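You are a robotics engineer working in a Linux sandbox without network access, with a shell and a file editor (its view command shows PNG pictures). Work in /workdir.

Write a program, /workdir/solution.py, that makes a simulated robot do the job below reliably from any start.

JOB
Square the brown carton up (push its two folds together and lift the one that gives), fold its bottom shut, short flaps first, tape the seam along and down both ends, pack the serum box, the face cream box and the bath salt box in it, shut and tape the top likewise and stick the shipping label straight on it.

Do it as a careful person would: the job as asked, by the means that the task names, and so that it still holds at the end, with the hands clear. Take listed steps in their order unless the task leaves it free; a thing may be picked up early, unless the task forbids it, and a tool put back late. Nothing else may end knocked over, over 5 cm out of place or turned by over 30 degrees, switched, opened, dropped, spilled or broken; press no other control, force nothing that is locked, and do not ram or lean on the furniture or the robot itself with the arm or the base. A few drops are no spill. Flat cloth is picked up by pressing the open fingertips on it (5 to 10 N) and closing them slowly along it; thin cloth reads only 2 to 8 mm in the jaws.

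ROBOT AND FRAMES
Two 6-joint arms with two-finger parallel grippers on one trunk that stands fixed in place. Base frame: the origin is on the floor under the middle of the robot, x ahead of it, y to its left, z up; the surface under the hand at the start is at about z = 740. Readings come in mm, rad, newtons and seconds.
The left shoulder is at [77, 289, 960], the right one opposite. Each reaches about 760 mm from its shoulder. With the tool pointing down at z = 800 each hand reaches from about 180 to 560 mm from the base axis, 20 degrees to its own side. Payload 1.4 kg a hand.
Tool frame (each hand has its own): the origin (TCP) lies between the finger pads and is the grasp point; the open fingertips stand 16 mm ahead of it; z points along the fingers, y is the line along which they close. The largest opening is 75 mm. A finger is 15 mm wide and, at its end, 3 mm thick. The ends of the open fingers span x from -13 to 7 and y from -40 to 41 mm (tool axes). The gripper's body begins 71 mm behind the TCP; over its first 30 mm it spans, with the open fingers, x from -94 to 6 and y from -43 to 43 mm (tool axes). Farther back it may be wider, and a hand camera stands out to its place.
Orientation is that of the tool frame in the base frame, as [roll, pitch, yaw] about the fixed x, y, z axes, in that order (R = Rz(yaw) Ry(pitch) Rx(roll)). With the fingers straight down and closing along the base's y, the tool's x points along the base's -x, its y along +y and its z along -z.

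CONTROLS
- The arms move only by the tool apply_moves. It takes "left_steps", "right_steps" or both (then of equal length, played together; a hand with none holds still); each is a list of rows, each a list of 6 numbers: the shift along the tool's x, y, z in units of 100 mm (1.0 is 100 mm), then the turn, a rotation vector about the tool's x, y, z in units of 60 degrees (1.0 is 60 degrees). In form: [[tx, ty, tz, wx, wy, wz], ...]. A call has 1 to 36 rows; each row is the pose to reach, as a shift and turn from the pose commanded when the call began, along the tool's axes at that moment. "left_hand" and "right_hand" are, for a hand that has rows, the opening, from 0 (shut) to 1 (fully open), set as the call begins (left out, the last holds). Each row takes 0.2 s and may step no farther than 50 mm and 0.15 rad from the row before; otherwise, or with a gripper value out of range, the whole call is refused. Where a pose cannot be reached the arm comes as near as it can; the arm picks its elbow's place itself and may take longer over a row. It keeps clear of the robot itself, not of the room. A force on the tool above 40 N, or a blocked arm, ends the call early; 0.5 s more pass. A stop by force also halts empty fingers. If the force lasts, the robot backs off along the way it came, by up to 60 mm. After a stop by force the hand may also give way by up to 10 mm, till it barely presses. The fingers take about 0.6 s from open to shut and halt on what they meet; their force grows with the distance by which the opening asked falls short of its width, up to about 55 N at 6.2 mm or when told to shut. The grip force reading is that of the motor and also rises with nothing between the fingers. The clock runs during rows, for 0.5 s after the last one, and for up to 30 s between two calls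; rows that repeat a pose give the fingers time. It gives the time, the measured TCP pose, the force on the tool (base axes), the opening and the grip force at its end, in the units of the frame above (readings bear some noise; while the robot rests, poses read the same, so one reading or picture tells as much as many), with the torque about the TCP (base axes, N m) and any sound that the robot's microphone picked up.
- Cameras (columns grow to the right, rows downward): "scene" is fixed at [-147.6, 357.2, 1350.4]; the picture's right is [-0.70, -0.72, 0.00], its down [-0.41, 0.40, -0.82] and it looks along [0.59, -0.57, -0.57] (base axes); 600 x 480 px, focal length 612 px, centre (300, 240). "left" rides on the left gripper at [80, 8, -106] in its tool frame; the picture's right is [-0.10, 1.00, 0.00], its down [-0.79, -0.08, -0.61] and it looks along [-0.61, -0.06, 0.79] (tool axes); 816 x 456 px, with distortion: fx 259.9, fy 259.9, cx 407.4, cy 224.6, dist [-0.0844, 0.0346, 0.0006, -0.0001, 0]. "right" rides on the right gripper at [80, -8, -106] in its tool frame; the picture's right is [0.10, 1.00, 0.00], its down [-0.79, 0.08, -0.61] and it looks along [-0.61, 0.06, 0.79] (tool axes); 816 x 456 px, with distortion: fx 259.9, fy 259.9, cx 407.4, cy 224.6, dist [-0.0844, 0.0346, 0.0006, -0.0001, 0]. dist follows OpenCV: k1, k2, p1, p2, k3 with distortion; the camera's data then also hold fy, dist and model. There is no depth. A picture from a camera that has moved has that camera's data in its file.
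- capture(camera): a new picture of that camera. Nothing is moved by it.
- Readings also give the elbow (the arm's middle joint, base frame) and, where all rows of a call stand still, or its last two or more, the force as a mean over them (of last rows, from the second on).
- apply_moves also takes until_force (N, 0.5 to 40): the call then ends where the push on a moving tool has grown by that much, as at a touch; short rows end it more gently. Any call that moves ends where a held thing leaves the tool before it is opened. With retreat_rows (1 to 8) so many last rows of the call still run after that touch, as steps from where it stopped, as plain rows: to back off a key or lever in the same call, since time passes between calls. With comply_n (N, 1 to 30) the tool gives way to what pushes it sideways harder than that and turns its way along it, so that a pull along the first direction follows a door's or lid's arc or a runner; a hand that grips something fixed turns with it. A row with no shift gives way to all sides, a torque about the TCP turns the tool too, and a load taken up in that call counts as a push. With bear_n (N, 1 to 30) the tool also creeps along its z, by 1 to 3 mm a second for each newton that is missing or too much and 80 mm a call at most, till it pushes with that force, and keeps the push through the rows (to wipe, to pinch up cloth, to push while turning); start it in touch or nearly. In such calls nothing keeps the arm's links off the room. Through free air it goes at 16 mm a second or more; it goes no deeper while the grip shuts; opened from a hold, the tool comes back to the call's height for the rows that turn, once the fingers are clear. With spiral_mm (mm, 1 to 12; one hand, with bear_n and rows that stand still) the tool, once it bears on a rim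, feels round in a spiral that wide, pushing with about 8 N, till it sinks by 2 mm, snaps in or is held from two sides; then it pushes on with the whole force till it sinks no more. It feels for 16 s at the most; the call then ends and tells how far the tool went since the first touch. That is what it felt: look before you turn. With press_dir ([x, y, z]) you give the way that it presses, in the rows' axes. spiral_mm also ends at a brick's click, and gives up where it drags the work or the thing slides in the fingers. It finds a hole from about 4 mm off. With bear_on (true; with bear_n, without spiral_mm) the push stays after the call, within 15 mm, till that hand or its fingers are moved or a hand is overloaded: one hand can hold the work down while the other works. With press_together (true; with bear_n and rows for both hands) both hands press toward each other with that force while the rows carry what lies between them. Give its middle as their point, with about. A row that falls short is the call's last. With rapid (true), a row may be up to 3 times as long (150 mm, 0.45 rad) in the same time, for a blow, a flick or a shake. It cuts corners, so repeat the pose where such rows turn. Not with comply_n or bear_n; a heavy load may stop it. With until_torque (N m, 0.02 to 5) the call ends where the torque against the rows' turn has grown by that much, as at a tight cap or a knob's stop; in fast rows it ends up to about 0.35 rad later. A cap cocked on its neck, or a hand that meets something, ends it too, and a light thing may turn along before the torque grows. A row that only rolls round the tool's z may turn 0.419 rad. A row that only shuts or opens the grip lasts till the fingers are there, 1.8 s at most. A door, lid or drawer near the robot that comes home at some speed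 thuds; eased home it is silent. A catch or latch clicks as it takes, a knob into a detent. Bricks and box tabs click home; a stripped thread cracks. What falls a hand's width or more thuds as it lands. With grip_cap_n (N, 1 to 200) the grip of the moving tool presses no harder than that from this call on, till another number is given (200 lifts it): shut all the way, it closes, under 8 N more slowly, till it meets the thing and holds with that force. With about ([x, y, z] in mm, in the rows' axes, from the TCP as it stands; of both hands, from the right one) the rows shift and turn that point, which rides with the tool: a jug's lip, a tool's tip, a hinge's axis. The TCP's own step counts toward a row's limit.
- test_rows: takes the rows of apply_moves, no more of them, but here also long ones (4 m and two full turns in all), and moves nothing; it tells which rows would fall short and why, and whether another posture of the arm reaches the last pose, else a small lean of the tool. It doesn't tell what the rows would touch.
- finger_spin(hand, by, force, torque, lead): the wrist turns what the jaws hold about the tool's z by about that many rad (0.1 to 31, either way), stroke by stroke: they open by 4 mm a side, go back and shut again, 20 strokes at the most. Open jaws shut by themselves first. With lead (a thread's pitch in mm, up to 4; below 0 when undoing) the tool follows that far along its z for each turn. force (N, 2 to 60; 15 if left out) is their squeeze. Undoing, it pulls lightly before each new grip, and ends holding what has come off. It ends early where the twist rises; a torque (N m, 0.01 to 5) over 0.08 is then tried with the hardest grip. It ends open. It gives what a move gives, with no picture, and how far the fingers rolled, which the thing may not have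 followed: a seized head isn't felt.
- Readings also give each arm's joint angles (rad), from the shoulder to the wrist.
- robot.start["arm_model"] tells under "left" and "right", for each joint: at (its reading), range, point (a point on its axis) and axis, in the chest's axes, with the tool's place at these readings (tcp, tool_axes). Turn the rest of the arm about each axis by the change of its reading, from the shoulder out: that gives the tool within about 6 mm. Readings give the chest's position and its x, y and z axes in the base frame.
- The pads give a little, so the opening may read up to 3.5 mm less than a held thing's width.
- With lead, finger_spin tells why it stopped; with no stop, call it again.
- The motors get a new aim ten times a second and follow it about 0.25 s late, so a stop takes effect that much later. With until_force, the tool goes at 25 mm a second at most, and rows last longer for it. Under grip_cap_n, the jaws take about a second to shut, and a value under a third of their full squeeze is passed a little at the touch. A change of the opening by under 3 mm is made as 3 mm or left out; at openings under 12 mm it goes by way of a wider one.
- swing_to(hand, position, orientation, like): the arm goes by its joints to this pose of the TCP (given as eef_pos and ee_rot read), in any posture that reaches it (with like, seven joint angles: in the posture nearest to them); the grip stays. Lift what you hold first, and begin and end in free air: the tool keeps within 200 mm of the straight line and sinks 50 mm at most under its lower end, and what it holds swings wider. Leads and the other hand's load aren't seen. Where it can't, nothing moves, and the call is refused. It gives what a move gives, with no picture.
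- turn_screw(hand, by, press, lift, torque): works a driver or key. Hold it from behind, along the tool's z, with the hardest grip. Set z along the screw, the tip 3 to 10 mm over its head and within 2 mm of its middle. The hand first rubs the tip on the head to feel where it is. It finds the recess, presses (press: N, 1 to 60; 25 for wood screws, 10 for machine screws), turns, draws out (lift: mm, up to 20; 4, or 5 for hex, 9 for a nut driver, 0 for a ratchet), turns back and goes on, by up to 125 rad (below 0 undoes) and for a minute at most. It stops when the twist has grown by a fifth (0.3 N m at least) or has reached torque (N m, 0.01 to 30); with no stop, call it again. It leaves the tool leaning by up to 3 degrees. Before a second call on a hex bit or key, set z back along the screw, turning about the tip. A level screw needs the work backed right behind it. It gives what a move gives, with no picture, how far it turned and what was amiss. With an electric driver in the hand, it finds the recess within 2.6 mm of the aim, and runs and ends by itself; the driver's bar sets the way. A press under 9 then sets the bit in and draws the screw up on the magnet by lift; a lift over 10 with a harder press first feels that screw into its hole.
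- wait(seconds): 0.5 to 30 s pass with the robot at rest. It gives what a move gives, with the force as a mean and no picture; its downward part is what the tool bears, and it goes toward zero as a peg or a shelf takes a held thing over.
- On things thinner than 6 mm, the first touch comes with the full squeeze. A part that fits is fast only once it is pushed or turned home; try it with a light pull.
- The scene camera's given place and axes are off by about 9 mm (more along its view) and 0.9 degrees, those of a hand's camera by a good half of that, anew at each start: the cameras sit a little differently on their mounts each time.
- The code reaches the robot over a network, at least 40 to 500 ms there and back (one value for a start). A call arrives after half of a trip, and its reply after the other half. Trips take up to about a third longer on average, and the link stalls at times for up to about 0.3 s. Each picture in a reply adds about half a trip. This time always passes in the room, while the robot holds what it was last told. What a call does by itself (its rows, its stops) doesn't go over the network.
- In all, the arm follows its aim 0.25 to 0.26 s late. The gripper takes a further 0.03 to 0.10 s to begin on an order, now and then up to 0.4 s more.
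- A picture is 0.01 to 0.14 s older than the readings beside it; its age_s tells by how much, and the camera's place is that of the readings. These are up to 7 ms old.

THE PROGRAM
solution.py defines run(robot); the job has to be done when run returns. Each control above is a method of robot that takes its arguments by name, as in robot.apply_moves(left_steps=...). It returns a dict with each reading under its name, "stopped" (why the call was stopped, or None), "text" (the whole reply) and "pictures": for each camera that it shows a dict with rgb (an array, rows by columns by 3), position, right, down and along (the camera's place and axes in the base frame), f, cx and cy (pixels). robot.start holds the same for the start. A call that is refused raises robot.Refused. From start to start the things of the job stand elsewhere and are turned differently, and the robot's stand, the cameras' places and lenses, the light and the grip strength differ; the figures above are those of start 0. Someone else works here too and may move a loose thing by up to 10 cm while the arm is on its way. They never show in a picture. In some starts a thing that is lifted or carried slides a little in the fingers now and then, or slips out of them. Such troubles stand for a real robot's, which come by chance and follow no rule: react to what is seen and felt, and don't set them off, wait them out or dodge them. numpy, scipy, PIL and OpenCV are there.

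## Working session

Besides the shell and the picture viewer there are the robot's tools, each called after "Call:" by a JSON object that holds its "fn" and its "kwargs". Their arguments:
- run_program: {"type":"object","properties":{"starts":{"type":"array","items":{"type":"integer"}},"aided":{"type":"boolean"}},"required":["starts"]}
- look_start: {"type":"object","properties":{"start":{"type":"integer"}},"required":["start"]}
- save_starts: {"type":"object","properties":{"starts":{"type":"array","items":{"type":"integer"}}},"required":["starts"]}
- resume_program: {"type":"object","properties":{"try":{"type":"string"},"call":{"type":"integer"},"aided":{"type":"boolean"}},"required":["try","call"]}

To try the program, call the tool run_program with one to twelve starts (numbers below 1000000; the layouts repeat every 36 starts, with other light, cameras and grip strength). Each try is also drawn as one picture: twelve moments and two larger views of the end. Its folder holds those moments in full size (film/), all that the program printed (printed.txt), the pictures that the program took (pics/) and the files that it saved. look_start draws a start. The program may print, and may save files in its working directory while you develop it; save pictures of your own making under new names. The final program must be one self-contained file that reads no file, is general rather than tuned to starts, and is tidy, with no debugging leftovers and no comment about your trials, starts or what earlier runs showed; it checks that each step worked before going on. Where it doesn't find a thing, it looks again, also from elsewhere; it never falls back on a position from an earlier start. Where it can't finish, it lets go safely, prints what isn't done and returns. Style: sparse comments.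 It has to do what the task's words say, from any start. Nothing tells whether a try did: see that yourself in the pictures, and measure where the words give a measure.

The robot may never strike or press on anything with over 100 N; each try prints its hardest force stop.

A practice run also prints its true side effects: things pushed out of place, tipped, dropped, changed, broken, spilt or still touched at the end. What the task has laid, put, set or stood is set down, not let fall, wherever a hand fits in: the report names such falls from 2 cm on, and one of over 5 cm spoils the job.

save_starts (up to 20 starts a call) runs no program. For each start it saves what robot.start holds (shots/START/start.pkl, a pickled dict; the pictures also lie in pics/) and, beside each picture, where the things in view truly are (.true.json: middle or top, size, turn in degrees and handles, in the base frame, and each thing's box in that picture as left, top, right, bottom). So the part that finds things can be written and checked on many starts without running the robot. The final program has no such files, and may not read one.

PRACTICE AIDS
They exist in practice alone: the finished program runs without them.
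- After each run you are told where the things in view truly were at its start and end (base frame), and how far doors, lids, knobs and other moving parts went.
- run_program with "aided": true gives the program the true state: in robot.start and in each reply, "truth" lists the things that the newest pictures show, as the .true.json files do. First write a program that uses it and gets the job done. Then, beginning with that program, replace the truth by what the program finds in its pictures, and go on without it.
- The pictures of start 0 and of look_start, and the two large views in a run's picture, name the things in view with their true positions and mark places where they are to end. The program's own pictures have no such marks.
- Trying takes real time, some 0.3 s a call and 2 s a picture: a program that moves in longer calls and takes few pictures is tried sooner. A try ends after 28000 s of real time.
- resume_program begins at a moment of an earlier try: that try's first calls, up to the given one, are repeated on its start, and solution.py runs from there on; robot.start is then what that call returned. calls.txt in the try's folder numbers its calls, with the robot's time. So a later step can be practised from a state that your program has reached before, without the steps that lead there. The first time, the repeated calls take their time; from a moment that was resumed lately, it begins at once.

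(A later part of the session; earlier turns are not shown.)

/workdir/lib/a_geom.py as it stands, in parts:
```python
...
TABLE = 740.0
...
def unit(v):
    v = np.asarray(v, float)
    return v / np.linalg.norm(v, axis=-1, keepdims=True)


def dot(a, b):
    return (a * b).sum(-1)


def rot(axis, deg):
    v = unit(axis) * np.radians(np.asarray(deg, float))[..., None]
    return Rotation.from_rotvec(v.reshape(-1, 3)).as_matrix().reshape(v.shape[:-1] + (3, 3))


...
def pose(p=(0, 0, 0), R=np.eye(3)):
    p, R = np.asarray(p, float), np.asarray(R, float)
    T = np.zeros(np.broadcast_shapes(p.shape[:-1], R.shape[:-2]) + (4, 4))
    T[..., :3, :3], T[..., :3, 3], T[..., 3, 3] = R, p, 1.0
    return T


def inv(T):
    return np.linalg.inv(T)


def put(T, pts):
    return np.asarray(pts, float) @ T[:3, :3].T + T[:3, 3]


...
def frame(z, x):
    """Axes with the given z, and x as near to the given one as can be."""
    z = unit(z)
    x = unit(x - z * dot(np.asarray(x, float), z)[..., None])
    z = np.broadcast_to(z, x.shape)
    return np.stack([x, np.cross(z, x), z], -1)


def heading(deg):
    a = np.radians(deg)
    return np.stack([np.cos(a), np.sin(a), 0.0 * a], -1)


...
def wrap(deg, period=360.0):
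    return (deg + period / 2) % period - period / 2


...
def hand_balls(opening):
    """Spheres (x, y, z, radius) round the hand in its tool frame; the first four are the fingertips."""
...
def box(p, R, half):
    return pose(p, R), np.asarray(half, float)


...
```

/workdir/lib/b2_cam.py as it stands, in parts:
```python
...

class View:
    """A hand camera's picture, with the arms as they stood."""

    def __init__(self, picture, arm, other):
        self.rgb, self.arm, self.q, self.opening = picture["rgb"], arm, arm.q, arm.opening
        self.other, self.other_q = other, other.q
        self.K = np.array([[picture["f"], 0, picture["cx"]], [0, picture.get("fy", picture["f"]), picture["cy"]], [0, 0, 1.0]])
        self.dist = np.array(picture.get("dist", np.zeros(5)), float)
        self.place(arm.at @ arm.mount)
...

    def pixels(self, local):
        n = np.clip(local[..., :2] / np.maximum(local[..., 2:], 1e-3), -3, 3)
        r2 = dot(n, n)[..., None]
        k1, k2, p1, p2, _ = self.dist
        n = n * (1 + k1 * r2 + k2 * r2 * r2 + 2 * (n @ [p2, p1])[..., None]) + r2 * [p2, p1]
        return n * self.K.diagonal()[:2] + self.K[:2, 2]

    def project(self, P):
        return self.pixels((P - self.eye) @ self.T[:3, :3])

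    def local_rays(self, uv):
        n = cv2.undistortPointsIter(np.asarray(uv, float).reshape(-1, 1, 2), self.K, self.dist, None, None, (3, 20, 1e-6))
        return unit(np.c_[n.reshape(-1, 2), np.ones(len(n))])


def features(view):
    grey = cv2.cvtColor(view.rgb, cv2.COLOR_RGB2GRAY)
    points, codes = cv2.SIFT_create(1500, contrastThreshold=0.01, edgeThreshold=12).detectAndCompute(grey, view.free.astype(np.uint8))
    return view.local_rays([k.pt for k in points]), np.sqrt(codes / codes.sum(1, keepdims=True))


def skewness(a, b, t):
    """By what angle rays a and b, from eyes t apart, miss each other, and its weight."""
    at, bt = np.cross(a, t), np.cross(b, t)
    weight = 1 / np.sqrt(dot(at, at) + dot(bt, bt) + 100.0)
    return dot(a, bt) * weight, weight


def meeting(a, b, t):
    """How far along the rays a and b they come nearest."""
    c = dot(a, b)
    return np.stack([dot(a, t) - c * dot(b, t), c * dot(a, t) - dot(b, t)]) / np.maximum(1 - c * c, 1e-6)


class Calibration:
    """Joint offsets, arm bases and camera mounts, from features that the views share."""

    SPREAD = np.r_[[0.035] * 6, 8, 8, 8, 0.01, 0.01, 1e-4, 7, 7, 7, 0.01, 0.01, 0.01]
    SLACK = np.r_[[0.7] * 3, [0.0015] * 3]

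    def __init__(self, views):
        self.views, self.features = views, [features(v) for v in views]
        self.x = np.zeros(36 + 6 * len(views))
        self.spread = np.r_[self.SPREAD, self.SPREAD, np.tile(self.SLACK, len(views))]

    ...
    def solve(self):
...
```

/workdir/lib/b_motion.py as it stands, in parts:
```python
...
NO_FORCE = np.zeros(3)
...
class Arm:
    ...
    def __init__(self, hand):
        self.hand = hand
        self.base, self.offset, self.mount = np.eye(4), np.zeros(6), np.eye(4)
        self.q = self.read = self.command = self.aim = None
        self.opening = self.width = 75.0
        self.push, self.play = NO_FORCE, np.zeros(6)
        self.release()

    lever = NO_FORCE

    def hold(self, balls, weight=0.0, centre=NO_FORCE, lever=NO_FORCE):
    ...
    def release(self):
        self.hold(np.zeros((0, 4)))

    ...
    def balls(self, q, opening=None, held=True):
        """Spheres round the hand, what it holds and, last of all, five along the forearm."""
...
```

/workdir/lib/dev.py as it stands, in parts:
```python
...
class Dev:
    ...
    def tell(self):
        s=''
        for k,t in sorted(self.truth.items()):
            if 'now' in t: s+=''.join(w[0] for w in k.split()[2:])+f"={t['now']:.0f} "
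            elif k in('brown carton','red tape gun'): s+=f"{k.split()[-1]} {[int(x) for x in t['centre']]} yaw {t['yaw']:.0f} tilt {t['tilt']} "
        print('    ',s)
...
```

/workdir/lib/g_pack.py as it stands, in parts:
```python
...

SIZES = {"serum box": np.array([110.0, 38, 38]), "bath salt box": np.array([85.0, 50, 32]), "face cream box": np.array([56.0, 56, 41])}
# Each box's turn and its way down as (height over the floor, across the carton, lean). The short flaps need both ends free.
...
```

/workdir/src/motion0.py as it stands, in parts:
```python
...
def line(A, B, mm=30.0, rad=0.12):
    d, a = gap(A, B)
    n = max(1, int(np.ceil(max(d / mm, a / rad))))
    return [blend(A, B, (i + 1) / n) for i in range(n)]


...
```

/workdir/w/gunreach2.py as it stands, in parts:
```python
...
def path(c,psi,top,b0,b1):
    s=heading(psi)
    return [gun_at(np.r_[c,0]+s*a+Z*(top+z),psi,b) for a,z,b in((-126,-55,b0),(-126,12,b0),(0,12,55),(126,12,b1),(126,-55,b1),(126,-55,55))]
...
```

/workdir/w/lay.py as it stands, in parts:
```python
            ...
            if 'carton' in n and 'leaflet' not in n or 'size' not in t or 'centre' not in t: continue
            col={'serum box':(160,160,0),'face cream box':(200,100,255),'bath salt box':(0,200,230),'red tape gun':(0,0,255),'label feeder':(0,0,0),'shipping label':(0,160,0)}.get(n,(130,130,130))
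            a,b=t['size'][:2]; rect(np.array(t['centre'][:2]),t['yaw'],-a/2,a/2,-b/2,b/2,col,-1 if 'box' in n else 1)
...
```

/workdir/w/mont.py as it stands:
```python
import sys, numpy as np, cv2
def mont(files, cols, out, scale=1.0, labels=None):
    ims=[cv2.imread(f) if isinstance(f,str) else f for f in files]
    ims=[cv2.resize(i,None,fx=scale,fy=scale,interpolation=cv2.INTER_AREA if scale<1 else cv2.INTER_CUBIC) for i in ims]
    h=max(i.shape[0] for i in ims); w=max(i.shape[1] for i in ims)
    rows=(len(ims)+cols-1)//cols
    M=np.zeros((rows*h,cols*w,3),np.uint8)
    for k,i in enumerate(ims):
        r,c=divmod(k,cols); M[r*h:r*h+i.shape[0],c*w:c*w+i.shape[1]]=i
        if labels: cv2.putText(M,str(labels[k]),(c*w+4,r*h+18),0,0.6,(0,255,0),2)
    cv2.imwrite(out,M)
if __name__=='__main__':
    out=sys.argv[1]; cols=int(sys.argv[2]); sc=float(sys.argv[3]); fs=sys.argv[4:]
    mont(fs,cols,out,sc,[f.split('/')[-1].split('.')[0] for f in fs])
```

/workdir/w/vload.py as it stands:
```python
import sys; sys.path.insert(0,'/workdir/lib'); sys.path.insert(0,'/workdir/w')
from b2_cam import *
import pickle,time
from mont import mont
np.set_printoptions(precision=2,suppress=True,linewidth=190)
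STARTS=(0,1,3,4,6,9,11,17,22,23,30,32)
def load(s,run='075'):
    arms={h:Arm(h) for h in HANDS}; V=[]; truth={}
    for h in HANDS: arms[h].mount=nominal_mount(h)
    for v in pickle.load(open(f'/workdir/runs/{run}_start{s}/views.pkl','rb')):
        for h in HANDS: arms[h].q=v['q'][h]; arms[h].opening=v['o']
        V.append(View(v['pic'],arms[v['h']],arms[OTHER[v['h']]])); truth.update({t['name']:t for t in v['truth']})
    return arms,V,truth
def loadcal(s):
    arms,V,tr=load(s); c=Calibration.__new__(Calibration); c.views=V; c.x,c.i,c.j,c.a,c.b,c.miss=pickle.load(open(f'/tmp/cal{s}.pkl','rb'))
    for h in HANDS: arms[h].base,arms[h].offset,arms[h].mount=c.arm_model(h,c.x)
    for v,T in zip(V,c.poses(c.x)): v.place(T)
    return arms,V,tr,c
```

View /workdir/w/a.png

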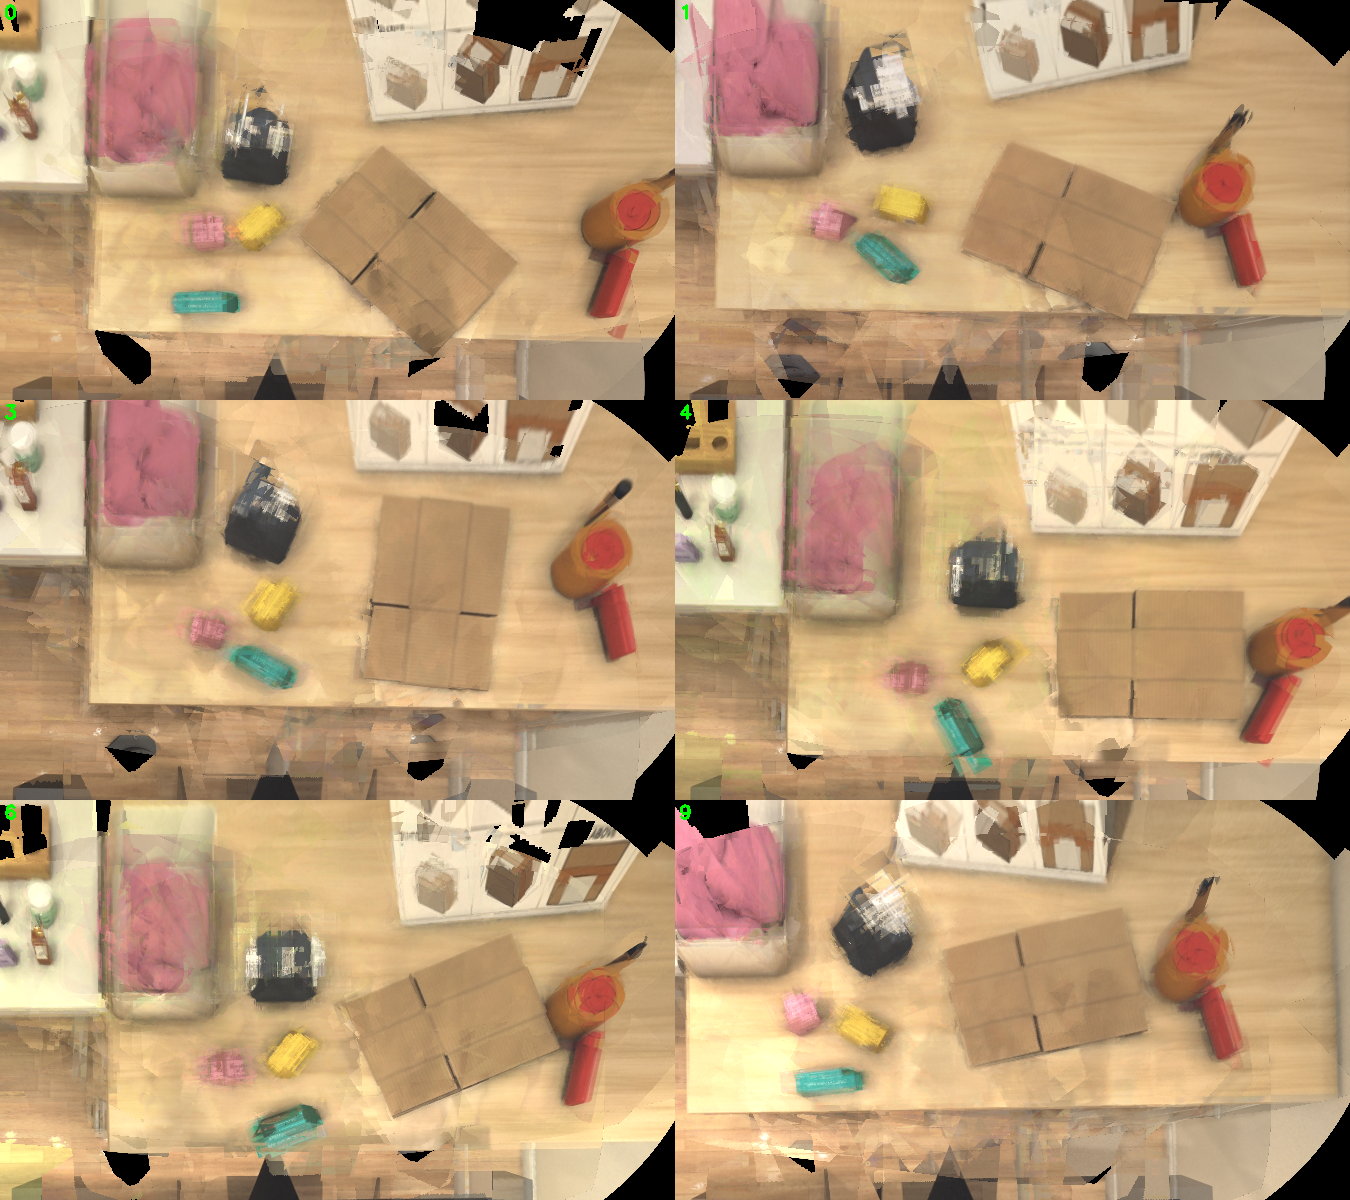

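```bash
cd /workdir; cat > /tmp/a.py <<'E'
import sys; sys.path.insert(0,'/workdir/w')
from vload import *
def samp(v,P):
    uv=v.project(P).astype(np.float32)[None]; d=P-v.eye
    ok=cv2.remap(v.free.astype(np.uint8),uv,None,0)[0]&(d@v.T[:3,2]>20)&(-d[...,2]>.55*np.linalg.norm(d,axis=-1))
    return np.log(cv2.remap(v.rgb,uv,None,1)[0].astype(float)[ok>0]+8)
def g(T,a,b): return put(T,[[x,y,0] for x in np.linspace(*a,9) for y in np.linspace(*b,9)])
F=np.array([[1,-1,0],[0,-1,1],[0,1,0]]).T
for s in STARTS:
    arms,V,tr,c=loadcal(s)
    tab=np.array([[x,y,740.] for x in range(300,700,10) for y in range(-600,250,10)])
    S={}
    for n,k in(('serum box',.25),('face cream box',.25),('bath salt box',.25),('shipping label',.3)):
        t=tr[n]; sz=np.array(t['size']); S[n.split()[-2]]=g(pose(np.array(t['centre'])+[0,0,sz[2]/2],rot(Z,t['yaw'])),(-k*sz[0],k*sz[0]),(-k*sz[1],k*sz[1]))
    t=tr['brown carton']; S['carton']=g(pose([*t['centre'][:2],750],rot(Z,t['yaw'])),(-80,230),(-100,100))
    if 'red tape gun' in tr:
        t=tr['red tape gun']; S['hub']=g(pose([*t['centre'][:2],794],rot(Z,t['yaw'])),(25,48),(-2,20))
    for h in HANDS:
        W=[v for v in V if v.arm.hand==h]; M=[np.median(x,0) for x in (samp(v,tab) for v in W) if len(x)>200]; ref=np.median(M,0)
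        out=f'{s:2d}{h[0]} {np.exp(ref).round().astype(int)} sd{np.std(np.array(M)@F,0)} '
        for n,P in S.items():
            x=np.concatenate([samp(v,P) for v in W])
            out+=f'{n[:3]}{(100*np.median((x-ref)@F,0)).round().astype(int) if len(x) else None} '
        print(out)
E
python /tmp/a.py 2>/dev/null
```

```text
 0l [186 157 124] sd[0.03 0.03 0.13] ser[-67  19   2] cre[18 31  0] sal[ -3 -50  20] shi[-13  20  34] car[  5  -3 -28] hubNone 
 0r [170 139 105] sd[0.02 0.01 0.06] ser[-74  23   7] cre[16 34 -5] sal[ -6 -44  24] shi[-18  24  36] car[  0   0 -12] hub[ 66  20 -73] 
 1l [203 171 127] sd[0.02 0.02 0.08] ser[-69  22  -7] cre[10 34  6] sal[ -3 -40  14] shi[-13  25  28] car[  6   0 -30] hubNone 
 1r [179 140 100] sd[0.02 0.01 0.08] ser[-84  23  15] cre[ 9 35 21] sal[ -8 -42  32] shiNone car[ 2  0 -7] hub[ 73  20 -77] 
 3l [179 151 113] sd[0.03 0.02 0.1 ] ser[-69  18   3] cre[22 30 -6] sal[  0 -51  20] shi[-12  19  35] car[  6  -4 -24] hubNone 
 3r [151 126  98] sd[0.02 0.01 0.08] ser[-66  22  22] cre[19 34  2] sal[ -4 -47  32] shi[-16  25  17] car[  2   0 -12] hub[ 70  21 -80] 
 4l [163 124  95] sd[0.03 0.05 0.1 ] ser[-67  15  17] cre[18 28  6] sal[ -4 -53  24] shi[-17  16  33] car[  2  -6 -19] 
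 4r [159 129  95] sd[0.01 0.01 0.08] ser[-78  20  18] cre[18 32  7] sal[ -4 -47  34] shi[-16  22  46] car[  3  -1 -13] 
 6l [154 128 105] sd[0.06 0.08 0.14] ser[-73  16  26] cre[17 28 -1] sal[ -3 -53  33] shi[-15  15  43] car[  1  -7 -21] hubNone 
 6r [132 112  87] sd[0.02 0.02 0.09] ser[-81  21  23] cre[17 33 21] sal[ -2 -46  36] shi[-14  21  43] car[  3  -1 -15] hub[ 67  20 -77] 
 9l [177 156 112] sd[0.03 0.04 0.1 ] ser[-64  24   8] cre[18 37  7] sal[  3 -40   7] shi[-10  26  28] car[  8   3 -32] hubNone 
 9r [174 143 107] sd[0.02 0.01 0.1 ] ser[-65  21  24] cre[13 32 24] sal[ -1 -43  28] shi[-17  22  10] car[ 2  0 -9] hub[ 67  22 -76] 
11l [164 144 114] sd[0.05 0.07 0.11] ser[-67  18   7] cre[20 30 -1] sal[  0 -51  13] shi[-13  19  33] car[  5  -5 -25] 
11r [160 136 100] sd[0.02 0.02 0.11] ser[-60  24  11] cre[21 36  0] sal[ -2 -44  22] shi[-13  25  41] car[  5   2 -22] 
17l [188 162 126] sd[0.01 0.02 0.08] ser[-76  20  -9] cre[ 20  32 -10] sal[ -3 -47  17] shi[-14  22  30] car[  4   0 -40] hubNone 
17r [161 133 100] sd[0.02 0.01 0.11] ser[-76  20  -1] cre[19 32  4] sal[ -5 -47  33] shi[-16  23  37] car[  2  -1 -15] hub[ 66  21 -80] 
22l [209 184 142] sd[0.02 0.04 0.07] ser[-77  19  -4] cre[15 31 -4] sal[ -4 -44  18] shi[-12  22  19] car[  8  -3 -27] hubNone 
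22r [182 148 106] sd[0.02 0.01 0.07] ser[-74  22  -7] cre[13 35  3] sal[ -8 -43  31] shiNone car[  3   0 -15] hub[ 73  20 -81] 
23l [199 134  96] sd[0.07 0.09 0.17] ser[-68  15  21] cre[16 28  3] sal[ -6 -54  30] shi[-18  16  42] car[  1  -8 -11] 
23r [209 172 127] sd[0.01 0.03 0.05] ser[-76  20  15] cre[17 33  5] sal[ -6 -48  27] shi[-17  22  39] car[  4  -2 -14] 
30l [156 134 104] sd[0.02 0.03 0.08] ser[-77  23  22] cre[16 36 16] sal[ -2 -45  33] shi[-15  24  47] car[  2   2 -13] hubNone 
30r [160 138 109] sd[0.01 0.01 0.08] ser[-71  21  15] cre[17 34 16] sal[ -2 -46  32] shi[-15  23  19] car[  2  -1 -12] hub[ 68  20 -79] 
32l [168 140 108] sd[0.02 0.04 0.09] ser[-71  19  14] cre[18 31  3] sal[ -4 -48  33] shi[-14  20  48] car[  4  -3 -12] hubNone 
32r [157 130 103] sd[0.01 0.02 0.05] ser[-77  21  19] cre[12 34 27] sal[ -8 -44  42] shiNone car[ 0 -1 -5] hub[ 70  19 -71] 
```

```bash
cd /workdir; python - <<'E'
s=open('lib/b2_cam.py').read()
a=s.index('class View:'); b=s.index('    def pixels(')
s=s[:a]+'''def pick_pixels(image, uv):
    flat = uv.reshape(len(uv), -1, 2).astype(np.float32)
    return cv2.remap(image, flat, None, cv2.INTER_LINEAR).reshape(uv.shape[:-1] + image.shape[2:])


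class View:
    """A hand camera's picture, with the arms as they stood."""

    def __init__(self, picture, arm, other):
        self.rgb, self.arm, self.q, self.opening = picture["rgb"], arm, arm.q, arm.opening
        self.log = cv2.GaussianBlur(np.log(self.rgb.astype(np.float32) + 8), (0, 0), 0.8)
        self.K = np.array([[picture["f"], 0, picture["cx"]], [0, picture.get("fy", picture["f"]), picture["cy"]], [0, 0, 1.0]])
        self.dist = np.array(picture.get("dist", np.zeros(5)), float)
        self.blockers = other.balls(other.q)
        self.place(arm.at @ arm.mount)

    def place(self, T):
        """Sets the camera's pose and masks both hands."""
        self.T, self.eye = T, T[:3, 3]
        mask = np.zeros(self.rgb.shape[:2], np.uint8)
        B = hand_balls(self.opening)[:, :3]
        body = np.array([[x, y, z] for x in (-60, 8) for y in (-38, 38) for z in (-75, -105)])
        for part in (B[0:22:2], B[1:22:2], body):
            cv2.fillConvexPoly(mask, cv2.convexHull(self.pixels(put(inv(self.arm.mount), part)).astype(np.int32)), 1)
        mask |= cv2.dilate(mask, np.ones((91, 91))) & (self.rgb[..., 0] < 92)
        for *centre, radius in self.blockers:
            ray = put(inv(T), centre)
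            if ray[2] > max(radius + 15, 0.4 * np.linalg.norm(ray)):
                rim = ray + (radius + 10) * heading(np.arange(0, 360, 45)) @ frame(ray, Y + 0.01).T
                cv2.fillConvexPoly(mask, self.pixels(rim).astype(np.int32), 1)
        mask[[0, -1]] = mask[:, [0, -1]] = 1
        self.free = 1 - cv2.dilate(mask, np.ones((9, 9)))

'''+s[b:]
s=s.replace('''        return unit(np.c_[n.reshape(-1, 2), np.ones(len(n))])
''','''        return unit(np.c_[n.reshape(-1, 2), np.ones(len(n))])

    def shows(self, P, solids=()):
        """Which points lie in the picture and behind neither a hand nor one of the solids."""
        seen = (pick_pixels(self.free, self.project(P)) > 0) & ((P - self.eye) @ self.T[:3, 2] > 20)
        for T, half in solids:
            eye, way = put(inv(T), self.eye), (P - self.eye) @ T[:3, :3] + 1e-9
            ends = np.sort([(-half - eye) / way, (half - eye) / way], 0)
            first, last = ends[0].max(-1), ends[1].min(-1)
            seen &= (first > last) | (last < 0) | (first > 1 - 6 / np.linalg.norm(way, axis=-1))
        return seen

    def edges_near(self, P, D, reach):
        """For pieces P +- D of a model's edges: the likeliest edge pixel within reach mm, its normal and strength."""
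        uv, along = self.project(P), (self.project(P + D) - self.project(P - D)) / 2
        normal = unit(along[:, ::-1] * [-1, 1] + 1e-9)
        across = np.maximum(reach * self.K[0, 0] / np.linalg.norm(P - self.eye, axis=1), 2.5)[:, None] * np.linspace(-1, 1, 25)
        grid = uv[:, None, None] + across[..., None, None] * normal[:, None, None] + np.linspace(-0.8, 0.8, 5)[:, None] * along[:, None, None]
        step = np.linalg.norm((pick_pixels(self.log, grid + normal[:, None, None]) - pick_pixels(self.log, grid - normal[:, None, None])).mean(2), axis=-1)
        before, here, after = step[:, :-2], step[:, 1:-1], step[:, 2:]
        worth = (here >= before) * (here > after) * here / (here + 0.12)
        k, rows = np.argmax(worth * np.exp(-0.7 * np.linspace(-1, 1, 23) ** 2), 1), np.arange(len(P))
        peak = np.clip(0.5 * (before - after) / np.minimum(before + after - 2 * here, -1e-6), -1, 1)[rows, k]
        return uv + ((k - 11 + peak) * across[:, 13])[:, None] * normal, normal, worth[rows, k]

    def from_above(self, xs, ys, z):
        """The picture on a level plane, as (red, blue, brightness) against the table's colour, and where it is valid."""
        P = np.stack(np.broadcast_arrays(xs[:, None], ys[None], z), -1).astype(np.float32)
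        steep = self.eye[2] - z > 0.4 * np.linalg.norm(P - self.eye, axis=-1)
        colour = (pick_pixels(self.log, self.project(P)) - self.arm.wood) @ np.array([[1, 0, 0], [-1, -1, 1], [0, 1, 0]], np.float32)
        return colour, self.shows(P) & steep
''').replace('view.free.astype(np.uint8)','view.free')
open('lib/b2_cam.py','w').write(s)
s=open('lib/b_motion.py').read()
s=s.replace("        self.release()\n\n    lever = NO_FORCE\n","        self.wood = np.zeros(3, np.float32)\n        self.release()\n\n    lever = NO_FORCE\n")
open('lib/b_motion.py','w').write(s)
E
cat > lib/b3_find.py <<'E'
from b2_cam import *


# ---------------------------------------------------------------- finding things

TINTS = dict(teal=(-0.72, 0.2), pink=(0.16, 0.33), yellow=(-0.04, -0.47), white=(-0.15, 0.22), red=(0.69, 0.2))


def placed(p, z=TABLE):
    return pose([p[0], p[1], z], rot(Z, p[2]))


def loop(points):
    return np.stack([points, np.roll(points, 1, 0)], 1)


def rectangle(x0, x1, y0, y1, z):
    return loop(np.array([[x0, y0, z], [x1, y0, z], [x1, y1, z], [x0, y1, z]], float))


def circle(x, y, z, radius):
    return loop([x, y, z] + radius / 0.987 * heading(np.arange(0, 360, 22.5)))


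def block(x0, x1, y0, y1, z0, z1):
    """The edges and the solid of a cuboid."""
    top, foot = rectangle(x0, x1, y0, y1, z1), rectangle(x0, x1, y0, y1, z0)
    low, high = np.array([x0, y0, z0]), np.array([x1, y1, z1])
    return np.r_[top, np.stack([top[:, 0], foot[:, 0]], 1), foot], box((low + high) / 2, np.eye(3), (high - low) / 2 - 0.5)


def patch(tint, weight, xs, ys, z):
    return [(tint, weight / len(xs) / len(ys), x, y, z) for x in xs for y in ys]


class Shape:
    """A rigid thing on the table: its edges, its solids and its coloured patches. Its state is (x, y, yaw)."""

    spread = np.array([30.0, 30, 20])

    def __init__(self, edges, solids=(), patches=(), period=360):
        self.local, self.patches, self.period = (np.array(edges, float), list(solids)), patches, period

    def parts(self, p):
        return self.local

    def model(self, p):
        T, (edges, solids) = placed(p), self.parts(p)
        return put(T, edges), [(T @ S, half) for S, half in solids]


def pieces(edges, counts=None):
    """Edges cut into pieces: their middles, their half vectors, and how many each edge gave."""
    way = edges[:, 1] - edges[:, 0]
    counts = np.ceil(np.linalg.norm(way, axis=1) / 22).astype(int) if counts is None else counts
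    edge = np.repeat(np.arange(len(edges)), counts)
    at = (np.arange(len(edge)) - (np.cumsum(counts) - counts)[edge] + 0.5) / counts[edge]
    return edges[edge, 0] + at[:, None] * way[edge], (way / counts[:, None] / 2)[edge], counts


def fit(views, model, p, spread, solids=(), reaches=(12, 8, 5, 3.5)):
    """Moves a model's edges onto those in the pictures. Gives its state, the share that was found, and their number."""
    start = p = np.array(p, float)
    counts = pieces(model(p)[0])[2]
    for reach in reaches:
        edges, own = model(p)
        P, D, _ = pieces(edges, counts)
        moved = np.array([pieces(model(p + 0.01 * e)[0], counts)[0] for e in np.diag(spread)])
        rows = []
        for v in views:
            seen = v.shows(P, [*own, *solids])
            if seen.any():
                at, normal, worth = v.edges_near(P[seen], D[seen], reach)
                mm = np.linalg.norm(P[seen] - v.eye, axis=1) / v.K[0, 0]
                miss = dot(v.project(P[seen]) - at, normal) * mm
                slope = (dot(v.project(moved[:, seen]) - at, normal) * mm - miss) / 0.01
                rows.append(np.c_[miss, worth, np.hypot(0.7 * mm, 1.0), slope.T])
        if not rows:
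            return start, 0.0, 0
        rows = np.concatenate(rows)
        (miss, worth, noise), J, step = rows[:, :3].T, rows[:, 3:], np.zeros(len(p))
        for _ in range(5):
            weight = worth / noise ** 2 / (1 + ((miss + J @ step) / (0.3 * reach)) ** 2) ** 2
            step = -np.linalg.solve(J.T * weight @ J + np.eye(len(p)), J.T @ (weight * miss) + (p - start) / spread)
        p = p + step * spread
    found = np.minimum(worth / 0.4, 1) * np.exp(-0.5 * ((miss + J @ step) / noise) ** 2)
    return p, found.mean(), len(found)


def top_view(views, xs, ys, z, tints=()):
    """Means over the views, on a level plane: each tint's likelihood, and the edges as (cos, sin) of twice their angle."""
    total, count = 0.0, 0.0
    for v in views:
        colour, valid = v.from_above(xs, ys, z)
        gx, gy = np.gradient(colour, axis=(0, 1))
        strength = np.sqrt(dot(gx, gx) + dot(gy, gy))
        layers = [k / (strength + 1e-3) / (strength + 0.04) for k in (dot(gx, gx) - dot(gy, gy), 2 * dot(gx, gy))]
        for tint in tints:
            off = np.maximum(colour[..., 2] + 0.8, 0) / 2 if tint == "dark" else np.linalg.norm(colour[..., :2] - np.float32(TINTS[tint]), axis=-1)
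            layers.append(np.exp(-0.5 * (off / 0.13) ** 2))
        total, count = total + np.array(layers) * valid, count + valid
    return [cv2.GaussianBlur(k.astype(np.float32), (0, 0), 1.5) for k in total / (count + 0.3)]


def search(views, shape, p, span, turn, best=3):
    """The likeliest states of a shape within span mm (in x and y) and turn degrees of p."""
    P, D, _ = pieces(shape.parts(p)[0])
    world, own = shape.model(p)
    level = np.abs(unit(D)[:, 2]) < 0.1
    if turn > 90:
        level &= P[:, 2] > P[:, 2].max() - 12
    else:
        level &= np.any([v.shows(pieces(world)[0], own) for v in views], 0)
    P, normal = P[level], np.arctan2(D[level, 0], -D[level, 1])
    tints = sorted({t[0] for t in shape.patches})
    spots = np.r_[P, np.reshape([t[2:] for t in shape.patches], (-1, 3))]
    heights = np.round(spots[:, 2] / 4) * 4
    res, size = 2.5, np.linalg.norm(spots[:, :2], axis=1).max(initial=0)
    border, (nx, ny) = int(size / res) + 2, (np.broadcast_to(span, 2) / res).astype(int)
    xs, ys = (p[i] + res * np.arange(-n - border, n + border + 1) for i, n in enumerate((nx, ny)))
    maps = {z: top_view(views, xs, ys, TABLE + z, tints) for z in set(heights)}
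    turn = min(turn, shape.period / 2)
    yaws = p[2] + np.linspace(-turn, turn, 2 * int(np.radians(turn) * size / 7) + 3)
    score = np.zeros((len(yaws), 2 * nx + 1, 2 * ny + 1), np.float32)
    for total, yaw in zip(score, yaws):
        cells = np.round(spots @ rot(Z, yaw).T / res).astype(int) + border
        terms = [[(0, np.cos(a) / len(P)), (1, np.sin(a) / len(P))] for a in 2 * (normal + np.radians(yaw))]
        terms += [[(2 + tints.index(t[0]), t[1])] for t in shape.patches]
        for (i, j, _), z, term in zip(cells, heights, terms):
            for layer, weight in term:
                total += np.float32(weight) * maps[z][layer][i:i + 2 * nx + 1, j:j + 2 * ny + 1]
    found = []
    for _ in range(best):
        k, i, j = np.unravel_index(score.argmax(), score.shape)
        found.append((np.r_[xs[i + border], ys[j + border], yaws[k], p[3:]], score[k, i, j]))
        score[np.abs(wrap(yaws - yaws[k], shape.period)) < 12, max(i - 5, 0):i + 6, max(j - 5, 0):j + 7] = -1
    return found


SIZES = {"serum box": np.array([110.0, 38, 38]), "bath salt box": np.array([85.0, 50, 32]), "face cream box": np.array([56.0, 56, 41])}


def box_shape(name, tint):
    a, b, h = SIZES[name] * [0.5, 0.5, 1]
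    edges, solid = block(-a, a, -b, b, 0, h)
    patches = patch(tint, 1, np.linspace(6 - a, a - 6, 6), np.linspace(6 - b, b - 6, 4), h)
    patches += patch(tint, -0.5, [-a - 22, a + 22], [-b, 0, b], h) + patch(tint, -0.5, [-a, 0, a], [-b - 22, b + 22], h)
    return Shape(edges, [solid], patches, 90 if a == b else 180)


def flat_shape():
    edges = [[[260, -50, 12], [260, 50, 12]], [[-110, -50, 5], [-110, 50, 5]]]
    for s in (-1, 1):
        edges += [[[44, 126 * s, 12], [256, 126 * s, 12]], [[-106, 122 * s, 5], [36, 122 * s, 11]], [[43, 55 * s, 12], [43, 124 * s, 12]],
                  [[37, 55 * s, 11], [37, 120 * s, 11]], [[257, 55 * s, 12], [257, 124 * s, 12]], [[-107, 55 * s, 5], [-107, 120 * s, 5]]]
    return Shape(edges)


def gun_shape():
    edges, solid = block(-153, -33, -28, -6, 11, 47)
    return Shape(np.r_[circle(36.5, 9, 54, 36.5), circle(36.5, 9, 54, 53.5), edges], [solid, block(-2, 75, -30, 48, 0, 53)[1]],
                 patch("red", 0.6, [18, 36, 55], [-9, 9, 27], 54) + patch("red", 0.6, range(-145, -35, 15), [-17], 47))


def label_shape():
    """Its x points from the free end into the feeder."""
    return Shape(rectangle(-57, 57, -38, 38, 75), [],
                 patch("white", 0.7, range(-50, 51, 20), [-33, -11, 11, 33], 75) + patch("dark", 0.3, range(-15, 76, 15), [-50, 50], 75) +
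                 patch("dark", 0.3, [68, 76], [-40, -20, 0, 20, 40], 75))


SHAPES = {"flat carton": flat_shape(), "gun": gun_shape(), "label": label_shape(), "serum box": box_shape("serum box", "teal"),
          "bath salt box": box_shape("bath salt box", "yellow"), "face cream box": box_shape("face cream box", "pink")}
E
cat >> w/vload.py <<'E'
from b3_find import *
def draw(v,edges,own=(),im=None,col=(0,255,0),sc=1):
    im=cv2.resize(v.rgb[...,::-1],None,fx=sc,fy=sc,interpolation=cv2.INTER_CUBIC) if im is None else im
    P,D,_=pieces(edges); ok=v.shows(P,own)
    for a,b in zip(v.project(P[ok]-.7*D[ok]),v.project(P[ok]+.7*D[ok])): cv2.line(im,tuple((((a+.5)*sc-.5)*16).astype(int).tolist()),tuple((((b+.5)*sc-.5)*16).astype(int).tolist()),col,1,cv2.LINE_AA,4)
    return im
def crop(v,edges,own=(),size=260):
    uv=v.project(edges.reshape(-1,3)); lo,hi=uv.min(0),uv.max(0); sc=float(np.clip(size/((hi-lo).max()+20),.4,4)); im=draw(v,edges,own,sc=sc)
    return cv2.getRectSubPix(im,(size,size),tuple((np.clip((lo+hi)/2,0,[816,456])*sc).tolist()))
def truthp(tr):
    T={n:np.r_[tr[n]['centre'][:2],tr[n]['yaw']] for n in SIZES}
    for a,b,d in(('flat carton','brown carton',0),('gun','red tape gun',0),('label','shipping label',90)):
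        if b in tr: T[a]=np.r_[tr[b]['centre'][:2],tr[b]['yaw']+d]
    return T
def balance(V):
    xs,ys=np.arange(300,700,10.),np.arange(-600,250,10.)
    for arm in {v.arm for v in V}:
        arm.wood=np.zeros(3,np.float32); M=[]
        for v in V:
            c,ok=v.from_above(xs,ys,TABLE)
            if v.arm is arm and ok.sum()>200: M.append(np.median(c[ok],0))
        r,b,g=np.median(M,0); arm.wood=np.float32([r+g,g,b+g])
E
cat > w/tfind.py <<'E'
import sys; sys.path.insert(0,'/workdir/w')
from vload import *
for s in map(int,sys.argv[1:]):
    arms,V,tr,c=loadcal(s); balance(V); T=truthp(tr); out={}
    for n,sh in SHAPES.items():
        t=time.time(); F=search(V[2::1],sh,np.array([450,-150,0.]),(260,560),180); t1=time.time()
        R=[(*fit(V,sh.model,p,sh.spread),sc) for p,sc in F]; out[n]=R[0][0]
        e=lambda p: np.r_[p[:2]-T[n][:2],wrap(p[2]-T[n][2],sh.period)].round(1) if n in T else p.round()
        print(s,n[:6],round(t1-t,1),round(time.time()-t1,1),' | '.join(f'{e(p)} q{q:.2f} n{k} s{sc:.2f}' for p,q,k,sc in R))
    pickle.dump(out,open(f'/tmp/found{s}.pkl','wb'))
E
python w/tfind.py 0 > /tmp/o1 & python w/tfind.py 23; wait; cat /tmp/o1
```

```text
23 flat c 10.7 0.3 [-2.7 -2.2 -0.4] q0.51 n668 s0.36 | [ 5.7  5.6 -1.6] q0.41 n697 s0.22 | [  84.  -129.4 -179.2] q0.43 n690 s0.20
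23 gun 5.0 0.2 [ 410. -701.    1.] q0.54 n234 s1.24 | [ 408. -694.  -10.] q0.49 n250 s1.10 | [ 426. -698.    2.] q0.43 n244 s1.04
23 label 1.9 0.2 [-8.8  4.2 -0.2] q0.46 n316 s1.24 | [  -8.5    3.6 -178.8] q0.44 n315 s1.13 | [-7.2  2.1 -5.7] q0.42 n308 s1.11
23 serum  1.4 0.1 [-1.2  1.3  0.3] q0.71 n97 s0.92 | [ -0.6 -12.5   0.1] q0.57 n107 s0.71 | [-1.3 20.9 -0.3] q0.51 n114 s0.67
23 bath s 1.4 0.2 [-0.7 -0.3  0.4] q0.54 n439 s1.06 | [-2.8  0.4 12.2] q0.46 n431 s0.86 | [ -4.4   1.7 -12.9] q0.42 n441 s0.83
23 face c 1.3 0.1 [-1.9  1.8 -1. ] q0.55 n333 s1.12 | [-1.6  1.6  0.2] q0.56 n330 s0.98 | [-1.4  1.5 -4.7] q0.53 n336 s0.86
0 flat c 11.7 0.3 [-17.   -8.8  -1.2] q0.66 n770 s0.40 | [-74.1 -64.4 178.4] q0.36 n929 s0.22 | [-218.7 -231.   178.7] q0.46 n536 s0.22
0 gun 5.3 0.2 [-27.2  -5.1  -1.1] q0.51 n326 s1.42 | [-11.8  -7.    0.7] q0.40 n348 s1.09 | [-26.    2.2 -13. ] q0.48 n332 s1.07
0 label 1.6 0.1 [-14.2  -8.6 178.1] q0.54 n246 s1.44 | [-14.2  -8.7  -1.9] q0.54 n246 s1.43 | [-14.2  -3.7 -11.5] q0.38 n246 s1.15
0 serum  1.2 0.1 [-10.8  -2.5  -1.3] q0.63 n236 s0.96 | [-10.4 -17.9  -1.9] q0.49 n256 s0.75 | [-11.1   6.8  -1.1] q0.49 n242 s0.72
0 bath s 1.1 0.2 [-12.   -7.4  -1.9] q0.54 n461 s1.26 | [-15.1  -8.5   3.3] q0.47 n459 s0.99 | [-16.2  -7.5 -13.5] q0.45 n450 s0.89
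0 face c 1.2 0.2 [-11.2  -4.9  -1.2] q0.62 n322 s1.23 | [-11.2  -4.8  -1.1] q0.62 n322 s1.09 | [-14.8  -7.4 -12.5] q0.46 n326 s0.93
```

```bash
cd /workdir; cat > /tmp/a.py <<'E'
import sys; sys.path.insert(0,'/workdir/w')
from vload import *
ims=[]
for s in (0,23):
    arms,V,tr,c=loadcal(s); F=pickle.load(open(f'/tmp/found{s}.pkl','rb'))
    for n in ('gun','label','flat carton'):
        e,own=SHAPES[n].model(F[n]); P=pieces(e)[0]
        W=sorted(V,key=lambda v:-v.shows(P).sum()/np.linalg.norm(v.eye-P.mean(0)))
        ims+=[crop(v,e,own,380) for v in W[:2]]
mont(ims,4,'/workdir/w/a.png')
E
python /tmp/a.py
```

```text
(no output)
```

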